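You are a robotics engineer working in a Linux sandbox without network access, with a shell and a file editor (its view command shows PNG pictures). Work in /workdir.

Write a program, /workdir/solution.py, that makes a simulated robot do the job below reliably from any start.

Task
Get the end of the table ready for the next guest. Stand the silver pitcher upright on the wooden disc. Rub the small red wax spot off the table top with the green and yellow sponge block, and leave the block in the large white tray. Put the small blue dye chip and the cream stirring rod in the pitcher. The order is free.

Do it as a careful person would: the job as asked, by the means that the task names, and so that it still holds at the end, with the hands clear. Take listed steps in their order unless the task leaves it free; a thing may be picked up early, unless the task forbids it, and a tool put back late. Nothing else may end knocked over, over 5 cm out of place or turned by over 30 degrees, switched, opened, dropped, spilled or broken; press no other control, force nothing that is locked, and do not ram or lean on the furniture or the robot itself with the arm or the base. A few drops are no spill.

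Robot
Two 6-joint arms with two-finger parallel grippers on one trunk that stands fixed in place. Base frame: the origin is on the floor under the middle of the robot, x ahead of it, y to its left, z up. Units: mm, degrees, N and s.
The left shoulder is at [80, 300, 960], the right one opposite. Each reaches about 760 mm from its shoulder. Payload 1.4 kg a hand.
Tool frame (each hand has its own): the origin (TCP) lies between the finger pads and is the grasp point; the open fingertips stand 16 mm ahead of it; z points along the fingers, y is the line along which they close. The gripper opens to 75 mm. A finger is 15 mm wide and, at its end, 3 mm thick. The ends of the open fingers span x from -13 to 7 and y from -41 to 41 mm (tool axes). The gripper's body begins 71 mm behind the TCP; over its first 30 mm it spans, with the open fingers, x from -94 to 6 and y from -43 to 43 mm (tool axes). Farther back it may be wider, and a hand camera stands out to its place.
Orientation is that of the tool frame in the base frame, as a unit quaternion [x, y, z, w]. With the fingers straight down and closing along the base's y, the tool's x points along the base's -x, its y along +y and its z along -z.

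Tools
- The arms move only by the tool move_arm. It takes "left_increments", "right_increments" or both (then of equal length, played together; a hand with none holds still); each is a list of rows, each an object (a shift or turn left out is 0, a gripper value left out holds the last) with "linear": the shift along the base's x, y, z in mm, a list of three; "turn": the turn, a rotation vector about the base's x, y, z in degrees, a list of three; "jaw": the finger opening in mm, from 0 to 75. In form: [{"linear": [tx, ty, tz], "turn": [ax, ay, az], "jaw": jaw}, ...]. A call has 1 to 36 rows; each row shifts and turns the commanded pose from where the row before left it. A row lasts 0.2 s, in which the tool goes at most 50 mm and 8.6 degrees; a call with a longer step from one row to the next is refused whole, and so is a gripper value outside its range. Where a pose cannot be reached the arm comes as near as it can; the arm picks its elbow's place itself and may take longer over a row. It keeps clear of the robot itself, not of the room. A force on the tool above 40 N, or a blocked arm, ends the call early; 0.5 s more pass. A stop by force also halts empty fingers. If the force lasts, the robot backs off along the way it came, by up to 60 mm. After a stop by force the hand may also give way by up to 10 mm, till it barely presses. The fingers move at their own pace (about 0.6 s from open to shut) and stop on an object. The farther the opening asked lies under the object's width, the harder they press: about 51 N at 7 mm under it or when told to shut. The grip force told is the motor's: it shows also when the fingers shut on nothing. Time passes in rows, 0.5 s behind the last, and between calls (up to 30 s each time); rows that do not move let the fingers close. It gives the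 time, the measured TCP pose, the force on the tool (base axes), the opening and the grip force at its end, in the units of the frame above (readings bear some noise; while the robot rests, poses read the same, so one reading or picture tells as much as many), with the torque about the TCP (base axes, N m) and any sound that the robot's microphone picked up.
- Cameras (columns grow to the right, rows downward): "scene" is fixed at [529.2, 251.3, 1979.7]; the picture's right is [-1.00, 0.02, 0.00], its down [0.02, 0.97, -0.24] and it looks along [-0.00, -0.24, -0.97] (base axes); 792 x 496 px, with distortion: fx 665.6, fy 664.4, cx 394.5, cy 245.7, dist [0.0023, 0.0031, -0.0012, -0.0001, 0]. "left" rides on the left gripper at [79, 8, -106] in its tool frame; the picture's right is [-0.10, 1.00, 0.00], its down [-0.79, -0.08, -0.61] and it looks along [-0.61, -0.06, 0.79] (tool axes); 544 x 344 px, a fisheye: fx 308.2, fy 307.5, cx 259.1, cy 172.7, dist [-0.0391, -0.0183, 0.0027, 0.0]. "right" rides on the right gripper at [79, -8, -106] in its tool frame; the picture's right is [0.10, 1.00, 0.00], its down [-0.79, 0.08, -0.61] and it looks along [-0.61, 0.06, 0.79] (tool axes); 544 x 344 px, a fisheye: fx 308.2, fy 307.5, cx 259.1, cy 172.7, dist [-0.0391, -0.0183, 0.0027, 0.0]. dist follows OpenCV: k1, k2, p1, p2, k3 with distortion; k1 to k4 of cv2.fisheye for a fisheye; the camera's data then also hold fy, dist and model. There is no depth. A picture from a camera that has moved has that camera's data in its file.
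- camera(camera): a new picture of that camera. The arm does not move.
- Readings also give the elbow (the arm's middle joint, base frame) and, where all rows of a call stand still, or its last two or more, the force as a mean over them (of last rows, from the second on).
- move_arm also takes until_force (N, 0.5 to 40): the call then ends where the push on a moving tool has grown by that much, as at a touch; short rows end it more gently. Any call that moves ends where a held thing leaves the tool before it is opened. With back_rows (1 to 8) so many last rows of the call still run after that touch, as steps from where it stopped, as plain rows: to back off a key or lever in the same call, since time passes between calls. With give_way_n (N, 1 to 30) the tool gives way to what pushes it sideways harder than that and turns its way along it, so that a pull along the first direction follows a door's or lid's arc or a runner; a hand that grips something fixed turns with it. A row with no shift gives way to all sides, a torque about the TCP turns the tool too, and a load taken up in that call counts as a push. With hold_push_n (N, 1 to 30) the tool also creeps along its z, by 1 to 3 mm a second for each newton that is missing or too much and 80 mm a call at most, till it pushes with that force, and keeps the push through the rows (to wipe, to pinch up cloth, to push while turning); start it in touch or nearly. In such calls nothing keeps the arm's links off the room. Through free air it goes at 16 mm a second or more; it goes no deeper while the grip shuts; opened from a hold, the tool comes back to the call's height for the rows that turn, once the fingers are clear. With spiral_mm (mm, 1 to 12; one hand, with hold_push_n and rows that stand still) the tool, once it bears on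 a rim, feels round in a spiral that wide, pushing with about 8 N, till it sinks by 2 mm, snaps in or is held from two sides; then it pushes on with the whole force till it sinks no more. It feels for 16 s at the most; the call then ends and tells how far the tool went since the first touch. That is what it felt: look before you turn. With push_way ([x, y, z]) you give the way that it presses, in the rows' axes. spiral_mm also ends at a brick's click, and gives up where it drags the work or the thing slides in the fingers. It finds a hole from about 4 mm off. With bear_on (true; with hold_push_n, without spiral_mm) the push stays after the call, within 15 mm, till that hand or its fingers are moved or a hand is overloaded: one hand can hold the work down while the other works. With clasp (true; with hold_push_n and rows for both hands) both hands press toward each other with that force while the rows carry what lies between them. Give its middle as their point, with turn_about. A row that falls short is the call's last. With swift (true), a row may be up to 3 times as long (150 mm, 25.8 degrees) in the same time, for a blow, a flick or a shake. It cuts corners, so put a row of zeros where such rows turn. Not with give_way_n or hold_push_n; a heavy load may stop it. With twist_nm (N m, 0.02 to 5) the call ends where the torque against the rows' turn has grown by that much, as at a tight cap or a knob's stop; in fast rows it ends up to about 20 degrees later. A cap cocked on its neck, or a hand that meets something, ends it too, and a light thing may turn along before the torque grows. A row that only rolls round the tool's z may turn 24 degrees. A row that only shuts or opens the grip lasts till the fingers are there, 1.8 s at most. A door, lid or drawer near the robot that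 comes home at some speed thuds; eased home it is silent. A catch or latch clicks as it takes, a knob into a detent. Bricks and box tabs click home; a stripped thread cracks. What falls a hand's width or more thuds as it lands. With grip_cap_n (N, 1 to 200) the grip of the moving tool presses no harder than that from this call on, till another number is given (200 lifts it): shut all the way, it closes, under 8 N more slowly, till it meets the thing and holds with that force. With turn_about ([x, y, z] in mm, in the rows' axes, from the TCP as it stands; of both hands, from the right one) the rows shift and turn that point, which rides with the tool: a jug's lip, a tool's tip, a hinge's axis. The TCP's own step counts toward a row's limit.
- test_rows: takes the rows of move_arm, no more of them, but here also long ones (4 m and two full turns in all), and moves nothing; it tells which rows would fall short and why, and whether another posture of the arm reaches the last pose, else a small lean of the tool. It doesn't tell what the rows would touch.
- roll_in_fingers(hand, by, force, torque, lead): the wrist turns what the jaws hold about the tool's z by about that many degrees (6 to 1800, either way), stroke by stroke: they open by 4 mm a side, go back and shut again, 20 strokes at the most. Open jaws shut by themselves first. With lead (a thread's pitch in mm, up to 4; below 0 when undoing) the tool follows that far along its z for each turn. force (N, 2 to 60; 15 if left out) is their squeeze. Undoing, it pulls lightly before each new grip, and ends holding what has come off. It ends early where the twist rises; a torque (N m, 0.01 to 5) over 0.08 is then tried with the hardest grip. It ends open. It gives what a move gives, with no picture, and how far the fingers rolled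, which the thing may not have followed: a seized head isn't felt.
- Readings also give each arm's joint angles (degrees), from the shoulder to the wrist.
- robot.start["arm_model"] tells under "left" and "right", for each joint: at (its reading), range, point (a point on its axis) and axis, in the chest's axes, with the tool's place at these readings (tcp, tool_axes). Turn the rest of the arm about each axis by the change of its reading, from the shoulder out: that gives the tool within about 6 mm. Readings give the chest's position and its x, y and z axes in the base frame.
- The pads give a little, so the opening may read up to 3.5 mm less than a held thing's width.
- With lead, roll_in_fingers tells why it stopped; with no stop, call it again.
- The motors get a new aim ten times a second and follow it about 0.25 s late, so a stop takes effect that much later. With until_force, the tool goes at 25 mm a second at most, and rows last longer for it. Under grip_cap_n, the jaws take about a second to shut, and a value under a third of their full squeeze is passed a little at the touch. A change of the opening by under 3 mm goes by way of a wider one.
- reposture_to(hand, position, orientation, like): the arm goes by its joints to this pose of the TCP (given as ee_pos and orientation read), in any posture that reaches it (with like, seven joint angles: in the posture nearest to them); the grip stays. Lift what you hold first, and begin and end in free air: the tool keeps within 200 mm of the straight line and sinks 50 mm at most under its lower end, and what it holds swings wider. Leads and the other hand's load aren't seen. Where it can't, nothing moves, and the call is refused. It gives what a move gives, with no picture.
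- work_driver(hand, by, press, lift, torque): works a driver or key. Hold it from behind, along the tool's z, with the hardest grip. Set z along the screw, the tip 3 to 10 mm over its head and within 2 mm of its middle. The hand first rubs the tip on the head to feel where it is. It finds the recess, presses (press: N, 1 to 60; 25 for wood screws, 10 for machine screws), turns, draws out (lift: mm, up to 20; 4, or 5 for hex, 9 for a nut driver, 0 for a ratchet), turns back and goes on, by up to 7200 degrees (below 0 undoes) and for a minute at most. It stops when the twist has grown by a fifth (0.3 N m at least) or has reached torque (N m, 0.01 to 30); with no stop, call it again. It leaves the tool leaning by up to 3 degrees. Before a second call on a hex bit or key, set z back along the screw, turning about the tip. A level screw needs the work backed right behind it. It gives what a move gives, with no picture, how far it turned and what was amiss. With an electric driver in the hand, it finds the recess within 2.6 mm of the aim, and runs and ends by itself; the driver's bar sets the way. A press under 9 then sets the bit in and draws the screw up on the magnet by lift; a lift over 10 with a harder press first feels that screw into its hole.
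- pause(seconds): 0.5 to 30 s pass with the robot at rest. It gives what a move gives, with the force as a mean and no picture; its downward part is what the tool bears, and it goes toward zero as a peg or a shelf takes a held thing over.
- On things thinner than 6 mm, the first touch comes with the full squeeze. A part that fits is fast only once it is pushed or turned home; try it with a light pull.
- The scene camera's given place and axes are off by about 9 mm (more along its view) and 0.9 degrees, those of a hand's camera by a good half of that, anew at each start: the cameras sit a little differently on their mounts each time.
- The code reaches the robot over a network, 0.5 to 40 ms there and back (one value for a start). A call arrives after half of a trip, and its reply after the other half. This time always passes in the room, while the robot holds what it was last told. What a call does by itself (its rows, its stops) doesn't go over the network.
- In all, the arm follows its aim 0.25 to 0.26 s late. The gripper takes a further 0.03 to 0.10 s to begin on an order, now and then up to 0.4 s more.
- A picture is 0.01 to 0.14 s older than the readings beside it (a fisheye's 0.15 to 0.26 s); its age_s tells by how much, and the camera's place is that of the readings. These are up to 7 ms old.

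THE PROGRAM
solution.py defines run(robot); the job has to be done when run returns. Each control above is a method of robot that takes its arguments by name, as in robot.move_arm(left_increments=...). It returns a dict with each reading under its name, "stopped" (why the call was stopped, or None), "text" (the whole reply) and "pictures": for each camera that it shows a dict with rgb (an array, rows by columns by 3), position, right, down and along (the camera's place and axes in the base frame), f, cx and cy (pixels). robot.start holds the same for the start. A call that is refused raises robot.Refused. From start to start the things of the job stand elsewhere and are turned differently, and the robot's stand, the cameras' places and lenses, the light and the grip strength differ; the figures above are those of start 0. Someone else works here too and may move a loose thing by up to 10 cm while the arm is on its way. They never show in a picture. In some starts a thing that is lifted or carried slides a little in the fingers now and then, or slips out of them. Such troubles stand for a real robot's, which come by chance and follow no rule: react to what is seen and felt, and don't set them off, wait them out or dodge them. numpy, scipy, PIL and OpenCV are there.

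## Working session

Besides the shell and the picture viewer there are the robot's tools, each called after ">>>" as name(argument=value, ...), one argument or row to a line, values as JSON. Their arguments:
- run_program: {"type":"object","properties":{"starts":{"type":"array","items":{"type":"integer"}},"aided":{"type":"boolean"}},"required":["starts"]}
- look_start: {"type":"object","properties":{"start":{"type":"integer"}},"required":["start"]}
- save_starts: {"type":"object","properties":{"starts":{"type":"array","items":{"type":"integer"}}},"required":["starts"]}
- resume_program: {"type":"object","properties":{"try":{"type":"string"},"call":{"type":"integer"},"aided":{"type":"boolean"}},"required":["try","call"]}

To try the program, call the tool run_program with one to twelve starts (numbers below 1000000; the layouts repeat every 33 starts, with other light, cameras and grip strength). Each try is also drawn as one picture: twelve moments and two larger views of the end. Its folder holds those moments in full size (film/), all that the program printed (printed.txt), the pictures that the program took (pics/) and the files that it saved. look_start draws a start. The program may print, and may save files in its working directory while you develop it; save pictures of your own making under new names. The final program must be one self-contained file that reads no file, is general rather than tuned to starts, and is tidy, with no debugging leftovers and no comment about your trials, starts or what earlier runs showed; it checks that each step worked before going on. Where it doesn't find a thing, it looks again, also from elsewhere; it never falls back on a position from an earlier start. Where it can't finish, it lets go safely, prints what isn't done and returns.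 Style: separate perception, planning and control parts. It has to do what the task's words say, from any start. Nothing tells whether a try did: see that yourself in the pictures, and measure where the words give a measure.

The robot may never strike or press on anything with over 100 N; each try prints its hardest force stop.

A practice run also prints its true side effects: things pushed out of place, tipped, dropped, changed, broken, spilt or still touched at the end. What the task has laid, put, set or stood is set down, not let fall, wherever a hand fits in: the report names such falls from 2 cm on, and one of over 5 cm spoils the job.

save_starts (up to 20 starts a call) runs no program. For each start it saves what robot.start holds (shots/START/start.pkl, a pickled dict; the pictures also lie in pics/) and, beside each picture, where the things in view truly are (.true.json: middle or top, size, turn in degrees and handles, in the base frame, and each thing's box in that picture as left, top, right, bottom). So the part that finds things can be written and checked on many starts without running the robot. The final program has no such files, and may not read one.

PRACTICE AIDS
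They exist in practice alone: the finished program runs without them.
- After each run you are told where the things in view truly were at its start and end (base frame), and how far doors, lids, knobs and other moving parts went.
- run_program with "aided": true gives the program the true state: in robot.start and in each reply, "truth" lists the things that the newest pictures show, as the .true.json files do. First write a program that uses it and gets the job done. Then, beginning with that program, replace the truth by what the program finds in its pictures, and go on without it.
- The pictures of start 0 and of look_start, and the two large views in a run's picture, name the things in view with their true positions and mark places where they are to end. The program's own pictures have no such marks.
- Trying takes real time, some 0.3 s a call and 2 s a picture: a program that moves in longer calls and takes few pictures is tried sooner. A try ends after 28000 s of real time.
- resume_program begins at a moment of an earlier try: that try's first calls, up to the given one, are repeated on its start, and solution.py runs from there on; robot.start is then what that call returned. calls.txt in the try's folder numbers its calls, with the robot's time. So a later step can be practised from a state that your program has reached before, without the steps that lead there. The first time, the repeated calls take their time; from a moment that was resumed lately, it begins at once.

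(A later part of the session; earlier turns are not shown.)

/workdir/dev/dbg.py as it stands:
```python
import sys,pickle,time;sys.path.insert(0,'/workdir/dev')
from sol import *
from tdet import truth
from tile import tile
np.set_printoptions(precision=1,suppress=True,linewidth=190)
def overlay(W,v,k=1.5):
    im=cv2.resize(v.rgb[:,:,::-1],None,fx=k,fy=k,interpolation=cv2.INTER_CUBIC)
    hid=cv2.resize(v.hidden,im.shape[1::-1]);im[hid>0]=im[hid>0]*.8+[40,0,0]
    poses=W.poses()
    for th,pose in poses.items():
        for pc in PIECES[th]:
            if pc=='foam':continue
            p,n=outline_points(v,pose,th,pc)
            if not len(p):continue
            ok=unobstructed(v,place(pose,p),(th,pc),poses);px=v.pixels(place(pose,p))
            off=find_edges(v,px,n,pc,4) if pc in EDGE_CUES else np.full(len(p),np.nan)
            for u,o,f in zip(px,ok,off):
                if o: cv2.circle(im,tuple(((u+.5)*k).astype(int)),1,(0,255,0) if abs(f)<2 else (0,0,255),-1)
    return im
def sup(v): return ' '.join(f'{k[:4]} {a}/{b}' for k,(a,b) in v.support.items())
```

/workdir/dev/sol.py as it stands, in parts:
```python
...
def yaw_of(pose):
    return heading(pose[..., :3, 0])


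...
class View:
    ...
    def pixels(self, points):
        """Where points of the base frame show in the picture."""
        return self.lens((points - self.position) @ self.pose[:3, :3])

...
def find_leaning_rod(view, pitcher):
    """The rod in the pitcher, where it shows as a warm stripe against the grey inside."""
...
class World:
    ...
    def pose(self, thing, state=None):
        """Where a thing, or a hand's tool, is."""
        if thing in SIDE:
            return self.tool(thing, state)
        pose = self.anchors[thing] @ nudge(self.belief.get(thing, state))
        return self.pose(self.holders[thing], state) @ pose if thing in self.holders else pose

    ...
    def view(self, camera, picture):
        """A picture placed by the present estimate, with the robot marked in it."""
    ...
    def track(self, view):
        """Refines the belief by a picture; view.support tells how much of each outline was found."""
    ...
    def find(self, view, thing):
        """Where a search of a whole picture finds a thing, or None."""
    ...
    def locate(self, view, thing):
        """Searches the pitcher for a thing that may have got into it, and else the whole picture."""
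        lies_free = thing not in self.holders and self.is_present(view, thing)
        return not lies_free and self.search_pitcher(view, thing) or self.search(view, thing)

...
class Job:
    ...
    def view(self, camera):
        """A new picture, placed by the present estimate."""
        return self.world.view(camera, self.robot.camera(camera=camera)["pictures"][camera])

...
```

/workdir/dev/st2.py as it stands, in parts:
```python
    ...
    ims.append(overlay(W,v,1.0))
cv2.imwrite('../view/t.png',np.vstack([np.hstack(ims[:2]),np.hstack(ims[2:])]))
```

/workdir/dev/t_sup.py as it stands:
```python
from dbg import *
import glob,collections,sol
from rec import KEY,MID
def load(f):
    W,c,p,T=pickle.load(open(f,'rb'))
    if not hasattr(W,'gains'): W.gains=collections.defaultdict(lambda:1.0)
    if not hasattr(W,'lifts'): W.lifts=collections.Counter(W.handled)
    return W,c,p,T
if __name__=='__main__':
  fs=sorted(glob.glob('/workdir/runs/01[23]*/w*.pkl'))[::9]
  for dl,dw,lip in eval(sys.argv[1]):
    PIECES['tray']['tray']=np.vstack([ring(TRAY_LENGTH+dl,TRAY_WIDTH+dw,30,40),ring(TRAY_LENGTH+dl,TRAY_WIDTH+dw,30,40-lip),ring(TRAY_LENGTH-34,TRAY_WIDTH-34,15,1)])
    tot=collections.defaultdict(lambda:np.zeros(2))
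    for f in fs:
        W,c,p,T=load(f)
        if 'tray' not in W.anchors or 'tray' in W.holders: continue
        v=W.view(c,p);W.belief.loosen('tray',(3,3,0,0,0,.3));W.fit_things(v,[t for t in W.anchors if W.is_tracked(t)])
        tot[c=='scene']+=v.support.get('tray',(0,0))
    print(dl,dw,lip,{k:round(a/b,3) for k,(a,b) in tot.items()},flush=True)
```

```bash
cd /workdir; cat parts/p4_space.py
```

```text
# ======================================================================================
# Planning: free space, and ways through it
# ======================================================================================

FAR = 45.0


def box_distance(points, middle, half, corner=0.0):
    """The signed distance from a box with rounded corners, in two or three dimensions."""
    beyond = np.abs(points - middle) - (np.asarray(half) - corner)
    return np.linalg.norm(np.maximum(beyond, 0), axis=-1) + np.minimum(beyond.max(-1), 0) - corner


def segment_distance(points, start, end):
    along, offset = np.subtract(end, start), points - start
    return np.linalg.norm(offset - np.clip(offset @ along / (along @ along), 0, 1)[..., None] * along, axis=-1)


def distance_to(thing, points):
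    """The signed distance of points, given in a thing's frame, from its surface."""
    if thing == "table":
        return box_distance(points, (TABLE_LENGTH / 2, 0, -200), (TABLE_LENGTH / 2, TABLE_WIDTH / 2, 200))
    if thing == "stand":
        return box_distance(points, (0, 0, 450), (135, 480, 450))
    if thing == "sponge":
        half = np.array([SPONGE_LENGTH, SPONGE_WIDTH, SPONGE_HEIGHT]) / 2
        return box_distance(points, half * UP, half)
    if thing == "chip":
        return box_distance(points, (0, 0, 0), (CHIP_LENGTH / 2, CHIP_WIDTH / 2, CHIP_HEIGHT), 6)
    if thing == "rod":
        tip, neck, end = rod_axis([-ROD_HALF + ROD_THIN, ROD_NECK + ROD_THICK, ROD_HALF - ROD_THICK])
        return np.minimum(segment_distance(points, tip, neck) - ROD_THIN,
                          segment_distance(points, neck, end) - ROD_THICK)
    if thing == "tray":
        outside = box_distance(points[..., :2], 0, (TRAY_LENGTH / 2, TRAY_WIDTH / 2), 30)
        section, foot = np.stack([outside, points[..., 2]], -1), (-TRAY_SLOPE - 2, 0)
        return np.minimum(segment_distance(section, (-4, TRAY_HEIGHT - 4), foot),
                          segment_distance(section, foot, (-TRAY_WIDTH, 0))) - TRAY_FLOOR
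    section = np.stack([np.hypot(points[..., 0], points[..., 1]), points[..., 2]], -1)
    if thing in ("disc", "wax"):
        return box_distance(section, 0, (DISC_RADIUS, DISC_HEIGHT) if thing == "disc" else (WAX_RADIUS, 1))
    if thing == "jar":
        return np.minimum(box_distance(section, 0, (JAR_RADIUS + 5, JAR_HEIGHT)),
                          box_distance(section, 0, (WICK_RADIUS + 8, WICK_HEIGHT)))
    foot, (inner, outer), (low, high) = (PITCHER_RADIUS - 1.5, 1.5), HANDLE_X, HANDLE_Z
    return np.minimum.reduce([
        segment_distance(section, foot, (PITCHER_LIP - 1.5, PITCHER_HEIGHT - 1.5)) - 1.5,
        segment_distance(section, foot, (0, 1.5)) - 1.5,
        segment_distance(points, (-PITCHER_LIP, 0, PITCHER_HEIGHT - 12), (-PITCHER_LIP - 5, 0, PITCHER_HEIGHT - 4)) - 4,
        box_distance(points, ((inner + outer) / 2, 0, (low + high) / 2),
                     ((outer - inner) / 2, HANDLE_HALF_WIDTH, (high - low) / 2)),
        box_distance(points, ((PITCHER_LIP + outer) / 2, 0, high - 6),
                     ((outer - PITCHER_LIP) / 2, HANDLE_HALF_WIDTH, 6)),
        box_distance(points, (PITCHER_LIP + 5, 0, high - 16), (6, HANDLE_HALF_WIDTH + 2, 17))])


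def padded(points, radius):
    """Spheres as rows of x, y, z and radius."""
    return np.column_stack([points, np.broadcast_to(radius, len(points))])


ROD_STATIONS = np.linspace(-ROD_HALF + ROD_THIN, ROD_HALF - ROD_THICK, 36)
PITCHER_RINGS = ((20, 0), (40, 0), (PITCHER_RADIUS, 0), (60, 18), (60.5, 36), (61, 70), (PITCHER_LIP, PITCHER_HEIGHT))
HANDLE_POINTS = box(HANDLE_X, (-HANDLE_HALF_WIDTH, HANDLE_HALF_WIDTH), np.linspace(*HANDLE_Z, 7))

# Spheres that stand for each thing while it is carried, and how far each thing extends from its origin.
BODIES = {
    "sponge": padded(box(np.linspace(-1, 1, 9), np.linspace(-1, 1, 7), (0, 1, 2))
                     * [SPONGE_LENGTH / 2, SPONGE_WIDTH / 2, SPONGE_HEIGHT / 2], 0),
    "chip": padded(PIECES["chip"]["chip"], 0),
    "rod": padded(rod_axis(ROD_STATIONS), np.where(ROD_STATIONS > ROD_NECK, ROD_THICK, ROD_THIN)),
    "pitcher": padded(np.vstack([circle(radius, z, 32) for radius, z in PITCHER_RINGS] + [HANDLE_POINTS]), 0),
    "tray": padded(np.vstack([padded(along_polygon(ring(TRAY_LENGTH - inset, TRAY_WIDTH - inset, 30, 0), 10)[0], z)
                              for inset, z in ((2 * TRAY_SLOPE, 2), (TRAY_SLOPE, 20), (0, TRAY_HEIGHT - 4))]), 0),
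}
EXTENT = {"table": np.inf, "stand": np.inf, "tray": 245, "pitcher": 160, "disc": 62, "jar": 130, "sponge": 64,
          "chip": 20, "rod": 92, "wax": WAX_RADIUS}


# The hand as spheres in the tool's frame, padded more where its shape and place are less sure.
HAND_BODY = np.vstack([padded(PALM, 5), padded(MOTORS, 7), padded(CAMERA_ARM, 6)])
HAND_CORNERS = np.vstack([padded(box((-94, 6), (-43, 43), (-71,)), 5), padded(CAMERA_ARM[-12:], 6)])
HAND_HULL = np.vstack([box((-94, 6), (-43, 43), (-71,)), box((0,), (-41, 41), (FINGERTIP,)),
                       box((102,), (-20, 20), (-114,)), box((86,), (0,), (-98, -130)), box((-70, -18), (0,), (-200,))])


def finger_spheres(opening):
    fingers = np.vstack([finger_points(opening, side) for side in (1, -1)])
    return padded(fingers, np.interp(fingers[:, 2], (-60, 6), (3, 0)))


def carried_spheres(world, hand):
    """The spheres of a hand and of all that rides with it, in its tool's frame."""
    spheres = [HAND_BODY, finger_spheres(world.opening(hand))]
    for thing in world.riding_with(hand):
        relative = inverse(world.tool(hand)) @ world.pose(thing)
        spheres.append(padded(place(relative, BODIES[thing][:, :3]), BODIES[thing][:, 3]))
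    return np.vstack(spheres)


class Space:
    """The room for one arm among some things, the other arm being parked."""

    def __init__(self, world, hand, poses=None, without=()):
        self.world, self.hand = world, hand
        poses = world.poses() if poses is None else poses
        self.poses = {thing: pose for thing, pose in {**poses, "stand": np.eye(4)}.items() if thing not in without}

    def gaps(self, points, radii):
        """For each set of spheres, its least distance from the things."""
        gaps = np.full(points.shape[:-1], FAR)
        radii = np.broadcast_to(radii, gaps.shape)
        for thing, pose in self.poses.items():
            if np.isfinite(EXTENT[thing]):
                near = np.square(points - pose[:3, 3]).sum(-1) < np.square(EXTENT[thing] + FAR + radii)
            else:
                near = points[..., 2] < TABLE_Z + FAR + radii
            distance = distance_to(thing, (points[near] - pose[:3, 3]) @ pose[:3, :3]) - radii[near]
            gaps[near] = np.minimum(gaps[near], distance)
        return gaps.min(-1)

    def body_gaps(self, poses, spheres):
        """The clearance of some spheres that ride in each of some frames."""
        flat = poses.reshape(-1, 4, 4)
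        gaps = [self.gaps(place(flat[i:i + 400], spheres[:, :3]), spheres[:, 3]) for i in range(0, len(flat), 400)]
        return np.concatenate(gaps + [[]]).reshape(poses.shape[:-2])

    def arm_gaps(self, joints, spheres):
        """The clearance of the arm, and of spheres that ride with its tool, at some joint readings."""
        joints = np.nan_to_num(joints)
        centres, radii = arm_spheres(self.hand, joints)
        return np.minimum(self.body_gaps(self.world.tool_at(self.hand, joints), spheres),
                          self.gaps(centres[..., 3:, :], radii[3:] + 5))

    def route(self, start, goal):
        """Joint readings along a short and free way between two postures, or None.

        The pitcher is kept upright on it."""
        spheres, load = carried_spheres(self.world, self.hand), self.world.held(self.hand)
        grip = inverse(self.world.tool(self.hand)) @ self.world.pose(load or self.hand)
        ways = self.arcs(start, goal, grip if load == "pitcher" else None)
        tools = tool_pose(self.hand, ways)
        places = tools[..., :3, 3]
        steps = np.linalg.norm(np.diff(places, axis=1), axis=-1) + 1.5 * np.abs(np.diff(ways, axis=1)).max(-1)
        lengths = steps.sum(1) + 20 * np.maximum(6 - leeway(ways).min(1), 0)
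        if load:
            lengths += 3 * (steps[:, 1::3] * self.hazard(load, tools[:, 1::3] @ grip)).sum(1)
        ample, end_gaps = 22 if load == "pitcher" else 32, self.arm_gaps(np.array([start, goal]), spheres)
        best, least = None, np.inf
        for index in np.argsort(lengths):
            if lengths[index] >= least:
                break
            apart = np.linalg.norm(places[index, :, None] - places[index, [0, -1]], axis=-1)
            enough = (end_gaps - 2 + 0.25 * apart).min(1)
            for every in (4, 1):
                gaps = self.arm_gaps(ways[index, ::every], spheres)
                margin = gaps[gaps < enough[::every]].min(initial=ample)
                cost = lengths[index] + 20 * (ample - margin) if margin >= 7 else np.inf
                if cost >= least:
                    break
            else:
                best, least = ways[index], cost
        return best

    def hazard(self, load, poses):
        """How bad it would be if a load slipped or sagged at some poses: off the table, over a thing, or near one."""
        others, spheres = Space(self.world, None, self.poses, ["table"]), BODIES[load][::len(BODIES[load]) // 36 + 1]
        fallen = shifted(poses, (TABLE_Z - poses[..., 2:3, 3]) * UP)
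        return 2 * ~over_table(self.poses["table"], poses[..., :3, 3], 25) + (others.body_gaps(fallen, spheres) < 0) + \
            3 * (1 - others.body_gaps(poses, spheres) / FAR)

    def arcs(self, start, goal, upright):
        """Ways between two postures that bulge upward and toward the arm's base, the hand leaning more on them."""
        leans = (0, 15, 32) if upright is None else (0, 8)
        up, inward, lean, late, early = box((0, 20, 45, 80, 130, 190), (0, 40, 100, 180), leans,
                                            (0, 0.2), (0, 0.2)).T[..., None, None]
        time = np.linspace(0, 1, 49)[:, None]
        share = np.clip((time - late) / (1 - late - early), 0, 1)
        bulge = np.sin(np.pi / 2 * np.minimum(np.minimum(time, 1 - time) / 0.3, 1))
        ends = tool_pose(self.hand, np.array([start, goal]))
        tools = tool_pose(self.hand, start + share * (goal - start))
        outward = unit((tools[..., :3, 3] - arm_base(self.hand)) * [1, 1, 0])
        tools[..., 2:3, 3] = ends[0, 2, 3] + share * (ends[1, 2, 3] - ends[0, 2, 3])
        tools[..., :3, 3] += bulge * (up * UP - inward * outward)
        turns = np.cross(outward, UP) * lean * bulge
        if upright is not None:
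            first, last = (ends @ upright)[:, :3, 2]
            turns += np.degrees(np.cross((tools @ upright)[..., :3, 2], first + share * (last - first)))
        tools[..., :3, :3] = from_rotvec(turns.reshape(-1, 3)).reshape(turns.shape + (3,)) @ tools[..., :3, :3]
        ways = joints_for(self.hand, tools)
        least = min(2, leeway(start), leeway(goal)) - 0.5
        return ways[(leeway(ways).min(1) >= least) & (np.abs(np.diff(ways, axis=1)).max((1, 2)) < 15)]


def own_gap(joints):
    """How much nearer the hand may come to the robot itself: its upper arms, their bases, its stand and its mast."""
    tool, points, _ = arm_chain("left", joints)
    hull, shoulder = place(tool, HAND_HULL), points[..., None, 1, :]
    along = unit(points[..., None, 2, :] - shoulder)
    nearest = shoulder + np.clip(dot(hull - shoulder, along), 0, UPPER_ARM[2]) * along
    return np.minimum.reduce([
        np.linalg.norm(hull - nearest, axis=-1) - 64,
        segment_distance(hull, arm_base("left") - 80 * UP, arm_base("left") + 20 * UP) - 74,
        segment_distance(hull, arm_base("right"), arm_base("right") + UPPER_ARM) - 130,
        distance_to("stand", hull) - 36,
        np.hypot(hull[..., 0], hull[..., 1]) - 100]).min(-1)


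def leeway(joints):
    """How far joint readings are from the arm's limits, in degrees or in steps of 2 mm of reach or of room."""
    bend = np.radians(np.maximum(joints[..., 2] - STRAIGHT_ELBOW, 0))
    reach = (np.linalg.norm(UPPER_ARM) + np.linalg.norm(FOREARM)) * (1 - np.cos(bend / 2))
    limits = np.array(np.minimum(np.minimum(joints - JOINT_LOW, JOINT_HIGH - joints).min(-1), reach / 2))
    cramped = (limits > 0) & ((joints[..., 2] > 95) | (joints[..., 0] > 55))
    limits[cramped] = np.minimum(limits[cramped], own_gap(joints[cramped]) / 2)
    return np.nan_to_num(limits, nan=-99)
```

>>> run_program(
  starts=[51011,51012,51013,51014,51015,51016,51017,51018,51019,51020,51021,51022],
  aided=true,
)

```text
start 51011: the program ran to its end; ended at 370 s after 198 calls; force stops 0; side effects: none; picture: runs/037_start51011/film.png
truly, at the start (base frame, mm): pouring pitcher middle [668.0, -232.0, 960.0], turned 115.0 degrees; large wooden lid middle [593.0, 28.0, 907.0], turned -22.0 degrees; sponge middle [458.0, -230.0, 916.0]; work tray middle [789.0, -244.0, 920.0], turned 105.0 degrees; dye chip middle [468.0, -35.0, 906.0], turned -116.0 degrees; stirring rod middle [397.0, 157.0, 907.0], turned 180.0 degrees
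truly, at the end (base frame, mm): pouring pitcher middle [565.0, 26.0, 970.0], turned -168.0 degrees; large wooden lid middle [593.0, 28.0, 907.0], turned -22.0 degrees; sponge middle [663.0, -237.0, 920.0]; work tray middle [789.0, -245.0, 920.0], turned 105.0 degrees; dye chip middle [606.0, 1.0, 924.0], turned -95.0 degrees; stirring rod middle [582.0, 38.0, 984.0], turned 34.0 degrees
STEP #14 t29 sponge>wax>table 0.3 r/10
STEP #45 t87 pitcher>table 0.3 r/48+10
STEP #71 t144 chip>pitcher 1.8 l/41
STEP #105 t212 pitcher>disc 0.0 r/62H
STEP #135 t263 sponge>tray 1.2 r/38
STEP #161 t305 rod>pitcher 0.8 l/38
The job is done. t=370 cpu 70

start 51012: the program ran to its end; ended at 366 s after 201 calls; force stops 0; side effects: none; picture: runs/037_start51012/film.png
truly, at the start (base frame, mm): pouring pitcher middle [666.0, -97.0, 960.0], turned 100.0 degrees; large wooden lid middle [667.0, 109.0, 907.0], turned -163.0 degrees; sponge middle [488.0, -220.0, 916.0]; work tray middle [780.0, -140.0, 920.0], turned 90.0 degrees; dye chip middle [578.0, 246.0, 906.0], turned 176.0 degrees; stirring rod middle [447.0, 257.0, 907.0], turned 180.0 degrees
truly, at the end (base frame, mm): pouring pitcher middle [650.0, 137.0, 970.0], turned 121.0 degrees; large wooden lid middle [667.0, 109.0, 907.0], turned -163.0 degrees; sponge middle [660.0, -181.0, 920.0]; work tray middle [780.0, -140.0, 920.0], turned 90.0 degrees; dye chip middle [696.0, 96.0, 924.0], turned -173.0 degrees; stirring rod middle [656.0, 115.0, 984.0], turned -108.0 degrees
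STEP #14 t29 sponge>wax>table 0.7 r/30
STEP #49 t99 pitcher>table 0.9 r/48+10
STEP #79 t156 chip>pitcher 0.8 l/22
STEP #109 t210 rod>pitcher 0.5 l/27
STEP #139 t268 pitcher>disc 0.0 l/62H
STEP #171 t316 sponge>tray 1.2 r/38
The job is done. t=366 cpu 56

start 51013: the program ran to its end; ended at 405 s after 216 calls; force stops 0; side effects: none; picture: runs/037_start51013/film.png
truly, at the start (base frame, mm): pouring pitcher middle [799.0, -314.0, 960.0], turned -93.0 degrees; large wooden lid middle [662.0, 71.0, 907.0], turned 130.0 degrees; sponge middle [378.0, -314.0, 916.0]; work tray middle [697.0, -247.0, 920.0], turned -103.0 degrees; dye chip middle [497.0, 123.0, 906.0], turned 50.0 degrees; stirring rod middle [347.0, 157.0, 907.0], turned 180.0 degrees
truly, at the end (base frame, mm): pouring pitcher middle [633.0, 67.0, 970.0], turned -167.0 degrees; large wooden lid middle [662.0, 71.0, 907.0], turned 130.0 degrees; sponge middle [620.0, -274.0, 920.0]; work tray middle [688.0, -246.0, 920.0], turned -102.0 degrees; dye chip middle [677.0, 44.0, 927.0], turned -77.0 degrees; stirring rod middle [663.0, 80.0, 984.0], turned 1.0 degrees; extra long wick middle [581.0, -173.0, 968.0], turned -102.0 degrees; votive jar middle [581.0, -173.0, 929.0], turned -102.0 degrees
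STEP #14 t28 sponge>wax>tray 1.1 r/30
STEP #50 t97 tray>table 0.1 r/23
STEP #69 t140 pitcher>table 0.3 r/48+10
STEP #97 t197 tray>table 0.1 r/23
STEP #113 t228 chip>pitcher 0.2 l/12
   !! pouring pitcher moved [407. -15. 956.] -> [479.  10. 956.] before look 36
   !! pouring pitcher moved [479.  10. 956.] -> [498.  17. 956.] before look 37
   NOTICED chip (['pitcher'], False) look 37 pit(-13,2,-0) dis(-13,2,-0) tra(-13,4,0) chi(-12,2,0) rod(-12,1,-0) spo(-13,3,0) jar(-10,3,0)
   RECOVER #117 the pitcher has been moved
STEP #122 t248 chip>pitcher 0.4 l/22
STEP #154 t303 rod>pitcher 0.5 l/27
STEP #183 t357 pitcher>disc 0.0 r/62H
The job is done. t=405 cpu 68

start 51014: the program ran to its end; ended at 341 s after 188 calls; force stops 0; side effects: none; picture: runs/037_start51014/film.png
truly, at the start (base frame, mm): pouring pitcher middle [604.0, -74.0, 960.0], turned 86.0 degrees; large wooden lid middle [600.0, 147.0, 907.0], turned -61.0 degrees; sponge middle [401.0, -199.0, 916.0]; work tray middle [704.0, -143.0, 920.0], turned 76.0 degrees; dye chip middle [408.0, 18.0, 906.0], turned -86.0 degrees; stirring rod middle [347.0, 207.0, 907.0], turned 180.0 degrees
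truly, at the end (base frame, mm): pouring pitcher middle [610.0, 172.0, 970.0], turned 59.0 degrees; large wooden lid middle [600.0, 147.0, 907.0], turned -61.0 degrees; sponge middle [578.0, -154.0, 920.0]; work tray middle [704.0, -143.0, 920.0], turned 76.0 degrees; stirring rod middle [589.0, 153.0, 984.0], turned 56.0 degrees
STEP #14 t30 sponge>wax>table 0.3 r/10
STEP #45 t88 pitcher>table 0.4 r/48+10
STEP #74 t148 sponge>tray 0.9 r/38
STEP #101 t191 chip>pitcher 0.1 l/12
STEP #130 t243 pitcher>disc 0.0 l/48
STEP #159 t286 rod>pitcher 0.5 l/24
The job is done. t=341 cpu 64

start 51015: the program ran to its end; ended at 431 s after 233 calls; force stops 0; side effects: none; picture: runs/037_start51015/film.png
truly, at the start (base frame, mm): pouring pitcher middle [624.0, -304.0, 960.0], turned 50.0 degrees; large wooden lid middle [758.0, -65.0, 907.0], turned -49.0 degrees; sponge middle [349.0, -235.0, 916.0]; work tray middle [665.0, -418.0, 920.0], turned 40.0 degrees; dye chip middle [580.0, -20.0, 906.0], turned -56.0 degrees; stirring rod middle [640.0, 149.0, 907.0], turned 135.0 degrees; votive jar middle [705.0, -542.0, 929.0], turned 40.0 degrees; extra long wick middle [705.0, -542.0, 968.0], turned 40.0 degrees
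truly, at the end (base frame, mm): pouring pitcher middle [732.0, -69.0, 970.0], turned -167.0 degrees; large wooden lid middle [758.0, -65.0, 907.0], turned -49.0 degrees; sponge middle [587.0, -328.0, 920.0]; work tray middle [665.0, -418.0, 920.0], turned 40.0 degrees; dye chip middle [749.0, -95.0, 924.0], turned -117.0 degrees; stirring rod middle [763.0, -72.0, 984.0], turned -38.0 degrees; extra long wick middle [705.0, -542.0, 968.0], turned 40.0 degrees
STEP #14 t30 sponge>wax>table 0.4 r/20
STEP #46 t94 pitcher>table 0.0 r/48
STEP #71 t142 sponge>tray 0.7 r/30
STEP #98 t189 pitcher>table 0.0 r/48
STEP #125 t241 chip>pitcher 0.9 l/41
   !! dye chip moved [580. -20. 906.] -> [512.  32. 906.] before look 43
   NOTICED chip (['chip'], False) look 44 pit(2,-0,-0) dis(-0,6,-0) tra(1,9,0) chi(22,-14,0) rod(-2,4,0) spo(1,7,-0)
   RECOVER #132 the chip has been moved
STEP #137 t267 chip>pitcher 0.4 l/22
STEP #170 t327 rod>pitcher 2.5 l/38
STEP #205 t389 pitcher>disc 0.0 r/62H
The job is done. t=431 cpu 80

start 51016: the program ran to its end; ended at 450 s after 234 calls; force stops 0; side effects: none; picture: runs/037_start51016/film.png
truly, at the start (base frame, mm): pouring pitcher middle [815.0, -275.0, 960.0], turned -100.0 degrees; large wooden lid middle [628.0, 126.0, 907.0], turned 63.0 degrees; sponge middle [400.0, -255.0, 916.0]; work tray middle [722.0, -196.0, 920.0], turned -110.0 degrees; dye chip middle [450.0, 90.0, 906.0], turned -47.0 degrees; stirring rod middle [347.0, 157.0, 907.0], turned 180.0 degrees
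truly, at the end (base frame, mm): pouring pitcher middle [660.0, 133.0, 970.0], turned 10.0 degrees; large wooden lid middle [628.0, 126.0, 907.0], turned 63.0 degrees; sponge middle [659.0, -214.0, 920.0]; work tray middle [713.0, -191.0, 920.0], turned -108.0 degrees; dye chip middle [624.0, 158.0, 924.0], turned 69.0 degrees; stirring rod middle [625.0, 131.0, 984.0], turned -77.0 degrees
STEP #14 t28 sponge>wax>table 0.3 r/10
STEP #45 t91 tray>table 1.7 r/23
STEP #62 t126 sponge>tray 0.6 r/20
STEP #89 t172 tray>table 0.1 r/23
STEP #106 t207 chip>pitcher 1.7 r/36
STEP #136 t264 pitcher>table 0.0 r/48
STEP #161 t316 tray>table 0.2 r/27
STEP #177 t350 pitcher>disc 0.1 l/48
STEP #205 t396 rod>pitcher 0.5 l/24
The job is done. t=450 cpu 69

start 51017: the program ran to its end; ended at 390 s after 200 calls; force stops 0; side effects: none; picture: runs/037_start51017/film.png
truly, at the start (base frame, mm): pouring pitcher middle [679.0, -35.0, 960.0], turned 102.0 degrees; large wooden lid middle [539.0, 204.0, 907.0], turned 172.0 degrees; sponge middle [387.0, -206.0, 916.0]; work tray middle [794.0, -74.0, 920.0], turned 92.0 degrees; dye chip middle [404.0, 233.0, 906.0], turned -67.0 degrees; stirring rod middle [347.0, 257.0, 907.0], turned 180.0 degrees
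truly, at the end (base frame, mm): pouring pitcher middle [518.0, 197.0, 970.0], turned -170.0 degrees; large wooden lid middle [539.0, 204.0, 907.0], turned 172.0 degrees; sponge middle [677.0, -119.0, 920.0]; work tray middle [794.0, -74.0, 920.0], turned 92.0 degrees; dye chip middle [566.0, 200.0, 924.0], turned 172.0 degrees; stirring rod middle [553.0, 203.0, 984.0], turned 28.0 degrees
STEP #14 t30 sponge>wax>table 0.3 r/10
STEP #48 t97 pitcher>table 2.0 r/60+10
STEP #73 t160 sponge>tray 1.6 r/45
STEP #98 t204 pitcher>disc 0.0 l/40
   !! pouring pitcher moved [350.  66. 956.] -> [405.  75. 956.] before look 35
   NOTICED pitcher (['pitcher'], False) look 36 pit(20,9,-0) dis(-6,-6,-0) tra(-10,-7,0) chi(-4,-4,0) rod(-4,-5,-0) spo(-10,-6,0)
   RECOVER #105 the pitcher has been moved
STEP #110 t232 pitcher>disc 0.0 l/40
STEP #142 t288 chip>pitcher 0.2 l/0
STEP #170 t337 rod>pitcher 0.4 l/12
Not done: the rod is not seen in the pitcher. t=390 cpu 84

start 51018: the program ran to its end; ended at 314 s after 168 calls; force stops 0; side effects: none; picture: runs/037_start51018/film.png
truly, at the start (base frame, mm): pouring pitcher middle [649.0, -72.0, 960.0], turned 95.0 degrees; large wooden lid middle [528.0, 151.0, 907.0], turned 177.0 degrees; sponge middle [455.0, -251.0, 916.0]; work tray middle [758.0, -125.0, 920.0], turned 85.0 degrees; dye chip middle [474.0, 12.0, 906.0], turned 81.0 degrees; stirring rod middle [397.0, 207.0, 907.0], turned 180.0 degrees
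truly, at the end (base frame, mm): pouring pitcher middle [520.0, 178.0, 970.0], turned 103.0 degrees; large wooden lid middle [528.0, 151.0, 907.0], turned 177.0 degrees; sponge middle [636.0, -154.0, 920.0]; work tray middle [758.0, -125.0, 920.0], turned 85.0 degrees; dye chip middle [552.0, 162.0, 924.0], turned -180.0 degrees; stirring rod middle [526.0, 143.0, 984.0], turned -16.0 degrees
STEP #14 t30 sponge>wax>table 0.5 r/20
STEP #45 t91 pitcher>disc 1.3 r/60
STEP #79 t151 sponge>tray 1.2 r/38
STEP #104 t194 chip>pitcher 0.4 l/22
STEP #138 t255 rod>pitcher 0.4 l/12
The job is done. t=314 cpu 48

start 51019: the program ran to its end; ended at 354 s after 188 calls; force stops 0; side effects: none; picture: runs/037_start51019/film.png
truly, at the start (base frame, mm): pouring pitcher middle [635.0, -186.0, 960.0], turned 125.0 degrees; large wooden lid middle [690.0, 205.0, 907.0], turned 150.0 degrees; sponge middle [439.0, -189.0, 916.0]; work tray middle [756.0, -178.0, 920.0], turned 115.0 degrees; dye chip middle [461.0, 113.0, 906.0], turned -1.0 degrees; stirring rod middle [397.0, 207.0, 907.0], turned 180.0 degrees
truly, at the end (base frame, mm): pouring pitcher middle [663.0, 204.0, 970.0], turned -177.0 degrees; large wooden lid middle [690.0, 205.0, 907.0], turned 150.0 degrees; sponge middle [630.0, -195.0, 920.0]; work tray middle [757.0, -180.0, 920.0], turned 115.0 degrees; dye chip middle [709.0, 215.0, 924.0], turned -3.0 degrees; stirring rod middle [686.0, 199.0, 984.0], turned -74.0 degrees
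STEP #14 t30 sponge>wax>table 0.5 r/20
STEP #46 t90 pitcher>table 0.3 r/48+10
STEP #69 t148 chip>pitcher 1.0 r/36
STEP #99 t200 pitcher>disc 0.0 l/62H
STEP #129 t248 sponge>tray 1.2 r/38
STEP #156 t294 rod>pitcher 0.6 l/12
The job is done. t=354 cpu 67

start 51020: the program ran to its end; ended at 434 s after 230 calls; force stops 0; side effects: none; picture: runs/037_start51020/film.png
truly, at the start (base frame, mm): pouring pitcher middle [808.0, -212.0, 960.0], turned -83.0 degrees; large wooden lid middle [623.0, 102.0, 907.0], turned -34.0 degrees; sponge middle [392.0, -196.0, 916.0]; work tray middle [697.0, -162.0, 920.0], turned -93.0 degrees; dye chip middle [426.0, 253.0, 906.0], turned 127.0 degrees; stirring rod middle [347.0, 257.0, 907.0], turned 180.0 degrees; votive jar middle [580.0, -105.0, 929.0], turned -93.0 degrees; extra long wick middle [580.0, -105.0, 968.0], turned -93.0 degrees
truly, at the end (base frame, mm): pouring pitcher middle [593.0, 87.0, 970.0], turned -154.0 degrees; large wooden lid middle [623.0, 102.0, 907.0], turned -34.0 degrees; sponge middle [645.0, -200.0, 920.0]; work tray middle [688.0, -163.0, 920.0], turned -93.0 degrees; dye chip middle [648.0, 91.0, 924.0], turned 156.0 degrees; stirring rod middle [623.0, 105.0, 984.0], turned 16.0 degrees
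STEP #14 t30 sponge>wax>table 0.4 r/20
STEP #48 t96 tray>table 0.1 r/23
STEP #67 t139 sponge>tray 0.4 r/20
STEP #92 t186 pitcher>table 0.3 r/48+10
STEP #120 t242 tray>table 0.2 r/27
STEP #140 t282 chip>pitcher 0.1 l/12
STEP #168 t330 pitcher>disc 0.0 r/55H
STEP #201 t385 rod>pitcher 0.6 l/12
The job is done. t=434 cpu 68

start 51021: the program ran to its end; ended at 367 s after 188 calls; force stops 0; side effects: none; picture: runs/037_start51021/film.png
truly, at the start (base frame, mm): pouring pitcher middle [607.0, -76.0, 960.0], turned 116.0 degrees; large wooden lid middle [639.0, 190.0, 907.0], turned 171.0 degrees; sponge middle [400.0, -166.0, 916.0]; work tray middle [728.0, -87.0, 920.0], turned 106.0 degrees; dye chip middle [379.0, 101.0, 906.0], turned 110.0 degrees; stirring rod middle [347.0, 257.0, 907.0], turned 180.0 degrees
truly, at the end (base frame, mm): pouring pitcher middle [610.0, 181.0, 970.0], turned -168.0 degrees; large wooden lid middle [639.0, 190.0, 907.0], turned 171.0 degrees; sponge middle [615.0, -138.0, 920.0]; work tray middle [728.0, -88.0, 920.0], turned 106.0 degrees; dye chip middle [670.0, 186.0, 927.0], turned 24.0 degrees; stirring rod middle [634.0, 180.0, 984.0], turned -75.0 degrees
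STEP #14 t30 sponge>wax>table 0.4 r/20
STEP #45 t96 pitcher>table 0.3 r/48+10
STEP #69 t148 chip>pitcher 0.2 l/22
STEP #98 t207 pitcher>disc 0.0 l/48
STEP #127 t260 sponge>tray 1.2 r/38
STEP #155 t305 rod>pitcher 0.5 l/12
The job is done. t=367 cpu 72

start 51022: the program ran to its end; ended at 385 s after 210 calls; force stops 0; side effects: none; picture: runs/037_start51022/film.png
truly, at the start (base frame, mm): pouring pitcher middle [770.0, -347.0, 960.0], turned -43.0 degrees; large wooden lid middle [781.0, 19.0, 907.0], turned -128.0 degrees; sponge middle [404.0, -230.0, 916.0]; work tray middle [653.0, -380.0, 920.0], turned -53.0 degrees; dye chip middle [671.0, 84.0, 906.0], turned -137.0 degrees; stirring rod middle [640.0, 149.0, 907.0], turned 135.0 degrees; votive jar middle [527.0, -412.0, 929.0], turned -53.0 degrees; extra long wick middle [527.0, -412.0, 968.0], turned -53.0 degrees
truly, at the end (base frame, mm): pouring pitcher middle [754.0, 35.0, 970.0], turned 156.0 degrees; large wooden lid middle [781.0, 19.0, 907.0], turned -128.0 degrees; sponge middle [609.0, -356.0, 920.0]; work tray middle [644.0, -382.0, 920.0], turned -53.0 degrees; dye chip middle [792.0, 32.0, 924.0], turned -62.0 degrees; stirring rod middle [782.0, 34.0, 984.0], turned -176.0 degrees; extra long wick middle [518.0, -413.0, 968.0], turned -53.0 degrees; votive jar middle [518.0, -413.0, 929.0], turned -53.0 degrees
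STEP #14 t29 sponge>wax>tray 2.2 r/45
STEP #50 t103 tray>table 0.4 r/23
STEP #66 t136 pitcher>table 1.1 r/54+10
STEP #95 t194 tray>table 0.2 r/23
STEP #111 t219 chip>pitcher 2.5 l/52
STEP #147 t282 rod>pitcher 3.1 l/38
STEP #180 t340 pitcher>disc 0.1 l/68H
The job is done. t=385 cpu 68
```

```bash
cd /workdir; grep -v "NOTE None" runs/037_start51017/full.txt | sed -n '/STEP #170/,$p' | cut -c1-220; ls runs/037_start51017/w*.pkl | tail -3; sed -n '/^def find_rod/,/^def find_jar/p' parts/p1_see.py; grep -n "^def " parts/p1_see.py | tr '\n' ' '
```

```text
STEP #170 t337 rod>pitcher 0.4 l/12
  58 #173 t345 left tabl 42/44 disc 4/4 rod 26/34 | pit(-9,-5,-0) dis(-13,-6,-0) tra(-13,-4,0) rod(-9,-5,-0) spo(-12,-4,0)
  59 #174 t345 scene tabl 122/122 tray 75/75 pitc 56/63 disc 11/12 spon 39/39 rod 36/37 | pit(-9,-5,-0) dis(-13,-6,-0) tra(-13,-4,0) rod(-9,-5,-0) spo(-12,-4,0)
  60 #176 t347 left tabl 44/47 rod 32/37 | pit(-9,-5,-0) dis(-13,-6,-0) tra(-13,-4,0) rod(-9,-4,-0) spo(-12,-4,0)
  61 #177 t347 scene tabl 122/122 tray 75/75 pitc 56/63 disc 11/12 spon 39/39 rod 30/31 | pit(-9,-5,-0) dis(-13,-6,-0) tra(-13,-4,0) rod(-9,-4,-0) spo(-12,-4,0)
     grip err [0.1 0.4 0.2] 0.2 force [-0.7 -0.7  0.8]
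  62 #184 t359 left tabl 40/44 rod 27/35 | pit(-9,-5,-0) dis(-13,-6,-0) tra(-13,-4,0) rod(-9,-5,-1) spo(-12,-4,0)
     held rod 14.8 33.4 [ 0.3  0.1  0.5  0.1 -2.1  0.4]
  63 #186 t365 left tabl 31/31 tray 9/9 pitc 18/18 rod 23/36 | pit(-9,-5,-0) dis(-13,-6,-0) tra(-13,-4,0) rod(-12,-8,-0) spo(-12,-4,0)
     held rod 14.8 33.2 [ 3.   0.1 -0.1  0.4 -2.   0.3]
  64 #187 t365 scene tabl 122/122 tray 75/75 pitc 46/55 disc 11/12 spon 39/39 rod 35/38 | pit(-9,-5,-0) dis(-13,-6,-0) tra(-13,-4,0) rod(-10,-7,-1) spo(-12,-4,0)
     held rod 14.8 33.2 [ 3.9 -0.4 -0.9  0.4 -0.7 -0.2]
  65 #189 t371 left tabl 3/4 rod 27/37 | pit(-9,-5,-0) dis(-13,-6,-0) tra(-13,-4,0) rod(-11,-7,-3) spo(-13,-4,0)
     held rod 14.8 33.3 [ 3.9  0.1 -0.8  0.4 -0.6  0.1]
  66 #190 t371 scene tabl 124/124 tray 75/75 pitc 55/62 disc 11/12 spon 39/39 rod 25/30 | pit(-9,-5,-0) dis(-13,-6,-0) tra(-13,-4,0) rod(-10,-7,-2) spo(-13,-4,0)
     held rod 14.8 33.3 [ 4.3  0.1 -0.9  0.3 -0.1 -0. ]
  67 #198 t386 left tabl 13/13 pitc 45/56 rod 0/6 | pit(-9,-5,-0) dis(-13,-6,-0) tra(-13,-4,0) rod(-5,0,6) spo(-13,-4,0)
  68 #200 t390 scene tabl 126/126 tray 75/75 pitc 55/61 disc 12/12 spon 39/39 rod 12/19 | pit(-10,-5,-0) dis(-13,-6,-0) tra(-13,-4,0) rod(-5,0,6) spo(-13,-4,0)
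   after: pit(-10,-5,-0) dis(-13,-6,-0) tra(-13,-4,0) rod(30,20,-77) spo(-13,-4,0) inside {'chip'} wax 0 
Not done: the rod is not seen in the pitcher.
runs/037_start51017/w066.pkl
runs/037_start51017/w067.pkl
runs/037_start51017/w068.pkl
def find_rod(view, table):
    top = TopView(view, TABLE_Z + ROD_AXIS_Z, 2.5, *window(table))
    edges = top.edges("cream", 0.03)
    x = np.linspace(-ROD_HALF + 5, ROD_HALF - 5, 16)
    radius = np.where(x > ROD_NECK, ROD_THICK, ROD_THIN)
    light = top.cue("light")
    creamy = (light > np.median(light) - 0.15) & (top.cue("wood") > 0.03)
    allowed = creamy & over_table(table, top.points, -10)

    def along(maps, side, yaw):
        return top.outline_score(maps, np.stack([x, side * radius], 1), np.tile([0.0, side], (len(x), 1)), yaw)

    def sides(yaw):
        return allowed * np.minimum(along(edges, 1, yaw), along(edges, -1, yaw)) * \
            along([creamy] * top.DIRECTIONS, 0, yaw)

    score, x0, y0, yaw = top.best(sides, np.arange(0, 360, 4))
    return slide_rod(view, standing(x0, y0, TABLE_Z, yaw)) if score > 0.4 else None


def slide_rod(view, pose):
    """Settles where along its line the rod lies, and which end is the thick one."""
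    slides = np.arange(-70, 71, 2.0)
    x, y = np.meshgrid(np.arange(-110, 111, 2.0), np.arange(-14, 14.1, 1.0), indexing="ij")
    inside = (np.abs(x) < ROD_HALF) & (np.abs(y) < np.where(x > ROD_NECK, ROD_THICK, ROD_THIN))
    shaft = place(pose, np.array([[v, 0, ROD_AXIS_Z] for v in range(-40, 41, 5)], float))
    colour = np.median(view.sample(view.rgb, view.pixels(shaft)), 0).astype(np.float32)
    tint = colour_cues(colour)
    candidates = [pose @ standing(s, 0, 0, flip) for flip in (0, 180) for s in slides]
    points = np.stack([x.ravel(), y.ravel(), np.full(x.size, ROD_AXIS_Z)], 1)
    pixels = view.pixels(place(np.array(candidates), points))
    unlike = sum(((view.sample(view.cues[name], pixels) - tint[name]) / spread) ** 2
                 for name, spread in (("red", 0.02), ("wood", 0.05), ("light", 0.25)))
    score = np.exp(-unlike / 2) @ (inside.ravel() - 0.35)
    return candidates[int(np.argmax(score))]


def find_leaning_rod(view, pitcher):
    """The rod in the pitcher, where it shows as a warm stripe against the grey inside."""
    yaw, tip_x, askew = box(np.arange(0, 360, 5), (-54, -42, -30), (-16, -8, 0, 8, 16)).T
    at_rim = frame((PITCHER_RADIUS, 0, 0))
    turned = standing(0, 0, 0, yaw) @ at_rim @ standing(0, 0, 0, askew) @ inverse(at_rim)
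    poses = pitcher @ turned @ leaning_rod(tip_x, 0)
    xs = np.arange(-70, ROD_HALF, 5.0)
    axis = place(poses, rod_axis(xs))
    across = unit(np.cross(poses[:, None, :3, 0], axis - view.position)) * np.where(xs > ROD_NECK, 13, 9)[:, None]
    middle, left, right = (view.sample(view.cues["wood"], view.pixels(axis + side * across)) for side in (0, 1, -1))
    seen = (np.clip((middle - np.maximum(left, right) - 0.02) / 0.06, 0, 1) * view.shows(axis)
            * through_mouth(view, pitcher, axis))
    in_picture = (seen * np.linalg.norm(np.gradient(view.pixels(axis), axis=1), axis=-1)).sum(1)
    best = np.argmax(in_picture)
    return poses[best] if seen[best].sum() * 5 > 25 else None


def through_mouth(view, pitcher, points, margin=0.0):
    """Which points are in line with the pitcher's mouth."""
    rays = points - view.position
    at_rim = points + rays * (pitcher[2, 3] + PITCHER_HEIGHT - points[..., 2:]) / rays[..., 2:]
    return np.linalg.norm(at_rim[..., :2] - pitcher[:2, 3], axis=-1) < PITCHER_RADIUS + margin


def find_sunken_chip(view, pitcher):
    """The pitcher's own pose if blue shows on its floor."""
    x, y, z = pitcher[:3, 3]
    top = TopView(view, z + CHIP_HEIGHT, 1.5, (x - 70, x + 70), (y - 70, y + 70))
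    patches = top.blobs((top.cue("blue") > 0.05) & through_mouth(view, pitcher, top.points, 6))
    return pitcher if any(len(patch) * top.step ** 2 > 25 for patch in patches) else None


def redness(view, table):
    """A view of the table top, and how much redder each of its points is than the wood."""
    top = TopView(view, TABLE_Z, 1.5, *window(table))
    red, wood = top.cue("red"), top.cue("wood")
    on_table = over_table(table, top.points, 4) & top.seen
    excess = red - 0.4 * wood
    return top, (excess - np.median(excess[on_table & (wood > 0.1)])) * on_table


def find_wax(view, table):
    """The points of the largest red spot on the table top."""
    top, excess = redness(view, table)
    return max((p for p in top.blobs(excess > 0.05) if 60 < len(p) * top.step ** 2 < 5000), key=len, default=None)


def red_patches(view, table, middle):
    """The points of each patch, however small, that shows red as far around a place as rubbing can spread wax."""
    top, excess = redness(view, table)
    near = np.linalg.norm(top.points - middle, axis=-1) < 95
    red = excess > np.clip(cv2.blur(excess, (31, 31)) + 0.02, 0.02, 0.05)
    return [patch for patch in top.blobs(red & near) if len(patch) * top.step ** 2 > 10]
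7:def colour_cues(rgb): 19:def white_balance(picture): 150:def along_polygon(corners, spacing, closed=True): 162:def over_table(table, points, margin=0.0): 167:def in_tray(tray, points, margin=0.0): 172:def window(table): 179:def find_table(view): 187:def find_tray(view, table): 195:def find_disc(view, table): 210:def handle_yaw(view, x, y, z): 222:def find_pitcher(view, table, support_z): 241:def find_jar(view, tray): 252:def long_axis(points): 257:def coloured_patch(view, table, z, cue, level, areas, step=2.0): 266:def find_sponge(view, table, support_z): 274:def find_chip(view, table, support_z): 282:def find_rod(view, table): 302:def slide_rod(view, pose): 319:def find_leaning_rod(view, pitcher): 336:def through_mouth(view, pitcher, points, margin=0.0): 343:def find_sunken_chip(view, pitcher): 351:def redness(view, table): 360:def find_wax(view, table): 366:def red_patches(view, table, middle): 
```

```bash
cd /workdir/dev; cat > /tmp/a.py <<'E'
from t_sup import *
ims=[]
for k in (67,68):
    W,c,p,T=load(f'/workdir/runs/037_start51017/w0{k}.pkl');v=W.track(W.view(c,p))
    print(k,c,find_leaning_rod(v,W.pose('pitcher')) is not None,W.holders,sup(v))
    if c=='scene':
        f=W.find(v,'rod');print(f[:3,3],yaw_of(f),W.pose('pitcher')[:3,3]);print(W.locate(v,'rod'),W.holders,sup(v),W.pose('rod')[:3,3])
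        u=v.pixels(W.pose('pitcher')[None,:3,3])[0].astype(int);ims.append(cv2.resize(v.rgb[u[1]-75:u[1]+75,u[0]-75:u[0]+75,::-1],(516,516),interpolation=cv2.INTER_CUBIC))
    else: ims.append(cv2.resize(v.rgb[:,:,::-1],None,fx=1.5,fy=1.5))
cv2.imwrite('../view/t.png',np.hstack(ims))
E
PYTHONPATH=. python3 /tmp/a.py
```

```text
Traceback (most recent call last):
  File "/tmp/a.py", line 1, in <module>
    from t_sup import *
  File "/workdir/dev/t_sup.py", line 1, in <module>
    from dbg import *
  File "/workdir/dev/dbg.py", line 2, in <module>
    from sol import *
  File "/workdir/dev/sol.py", line 13, in <module>
    import cv2
ModuleNotFoundError: No module named 'cv2'
```

View /workdir/view/t.png

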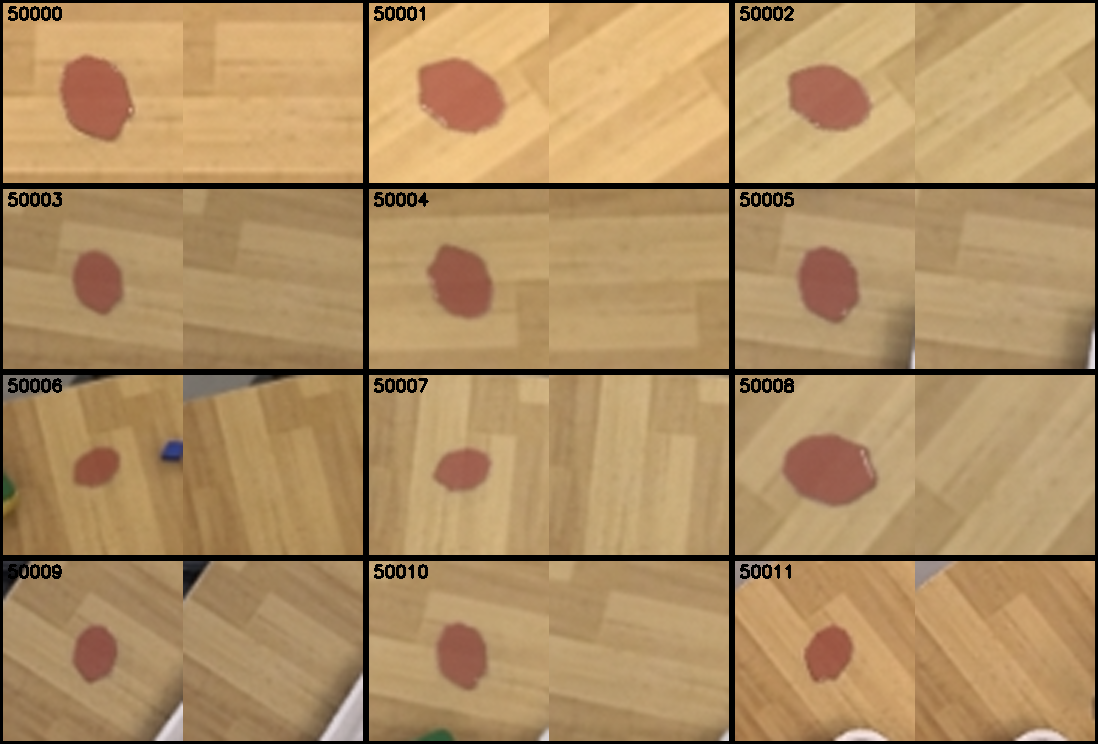

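```bash
cd /workdir/dev; cp /tmp/a.py a.py; python3 a.py
```

```text
67 left False {'jar': 'tray', 'chip': 'pitcher', 'rod': 'pitcher'} tabl 13/13 pitc 45/56 rod 0/6
68 scene False {'jar': 'tray', 'chip': 'pitcher', 'rod': 'pitcher'} tabl 126/126 tray 75/75 pitc 55/61 disc 12/12 spon 39/39 rod 12/19
[586.  225.4 900. ] 32.0 [535.4 197.3 913.8]
True {'jar': 'tray', 'chip': 'pitcher'} tabl 126/126 tray 75/75 pitc 56/63 disc 12/12 spon 39/39 rod 9/10 [583.2 223.  900. ]
```

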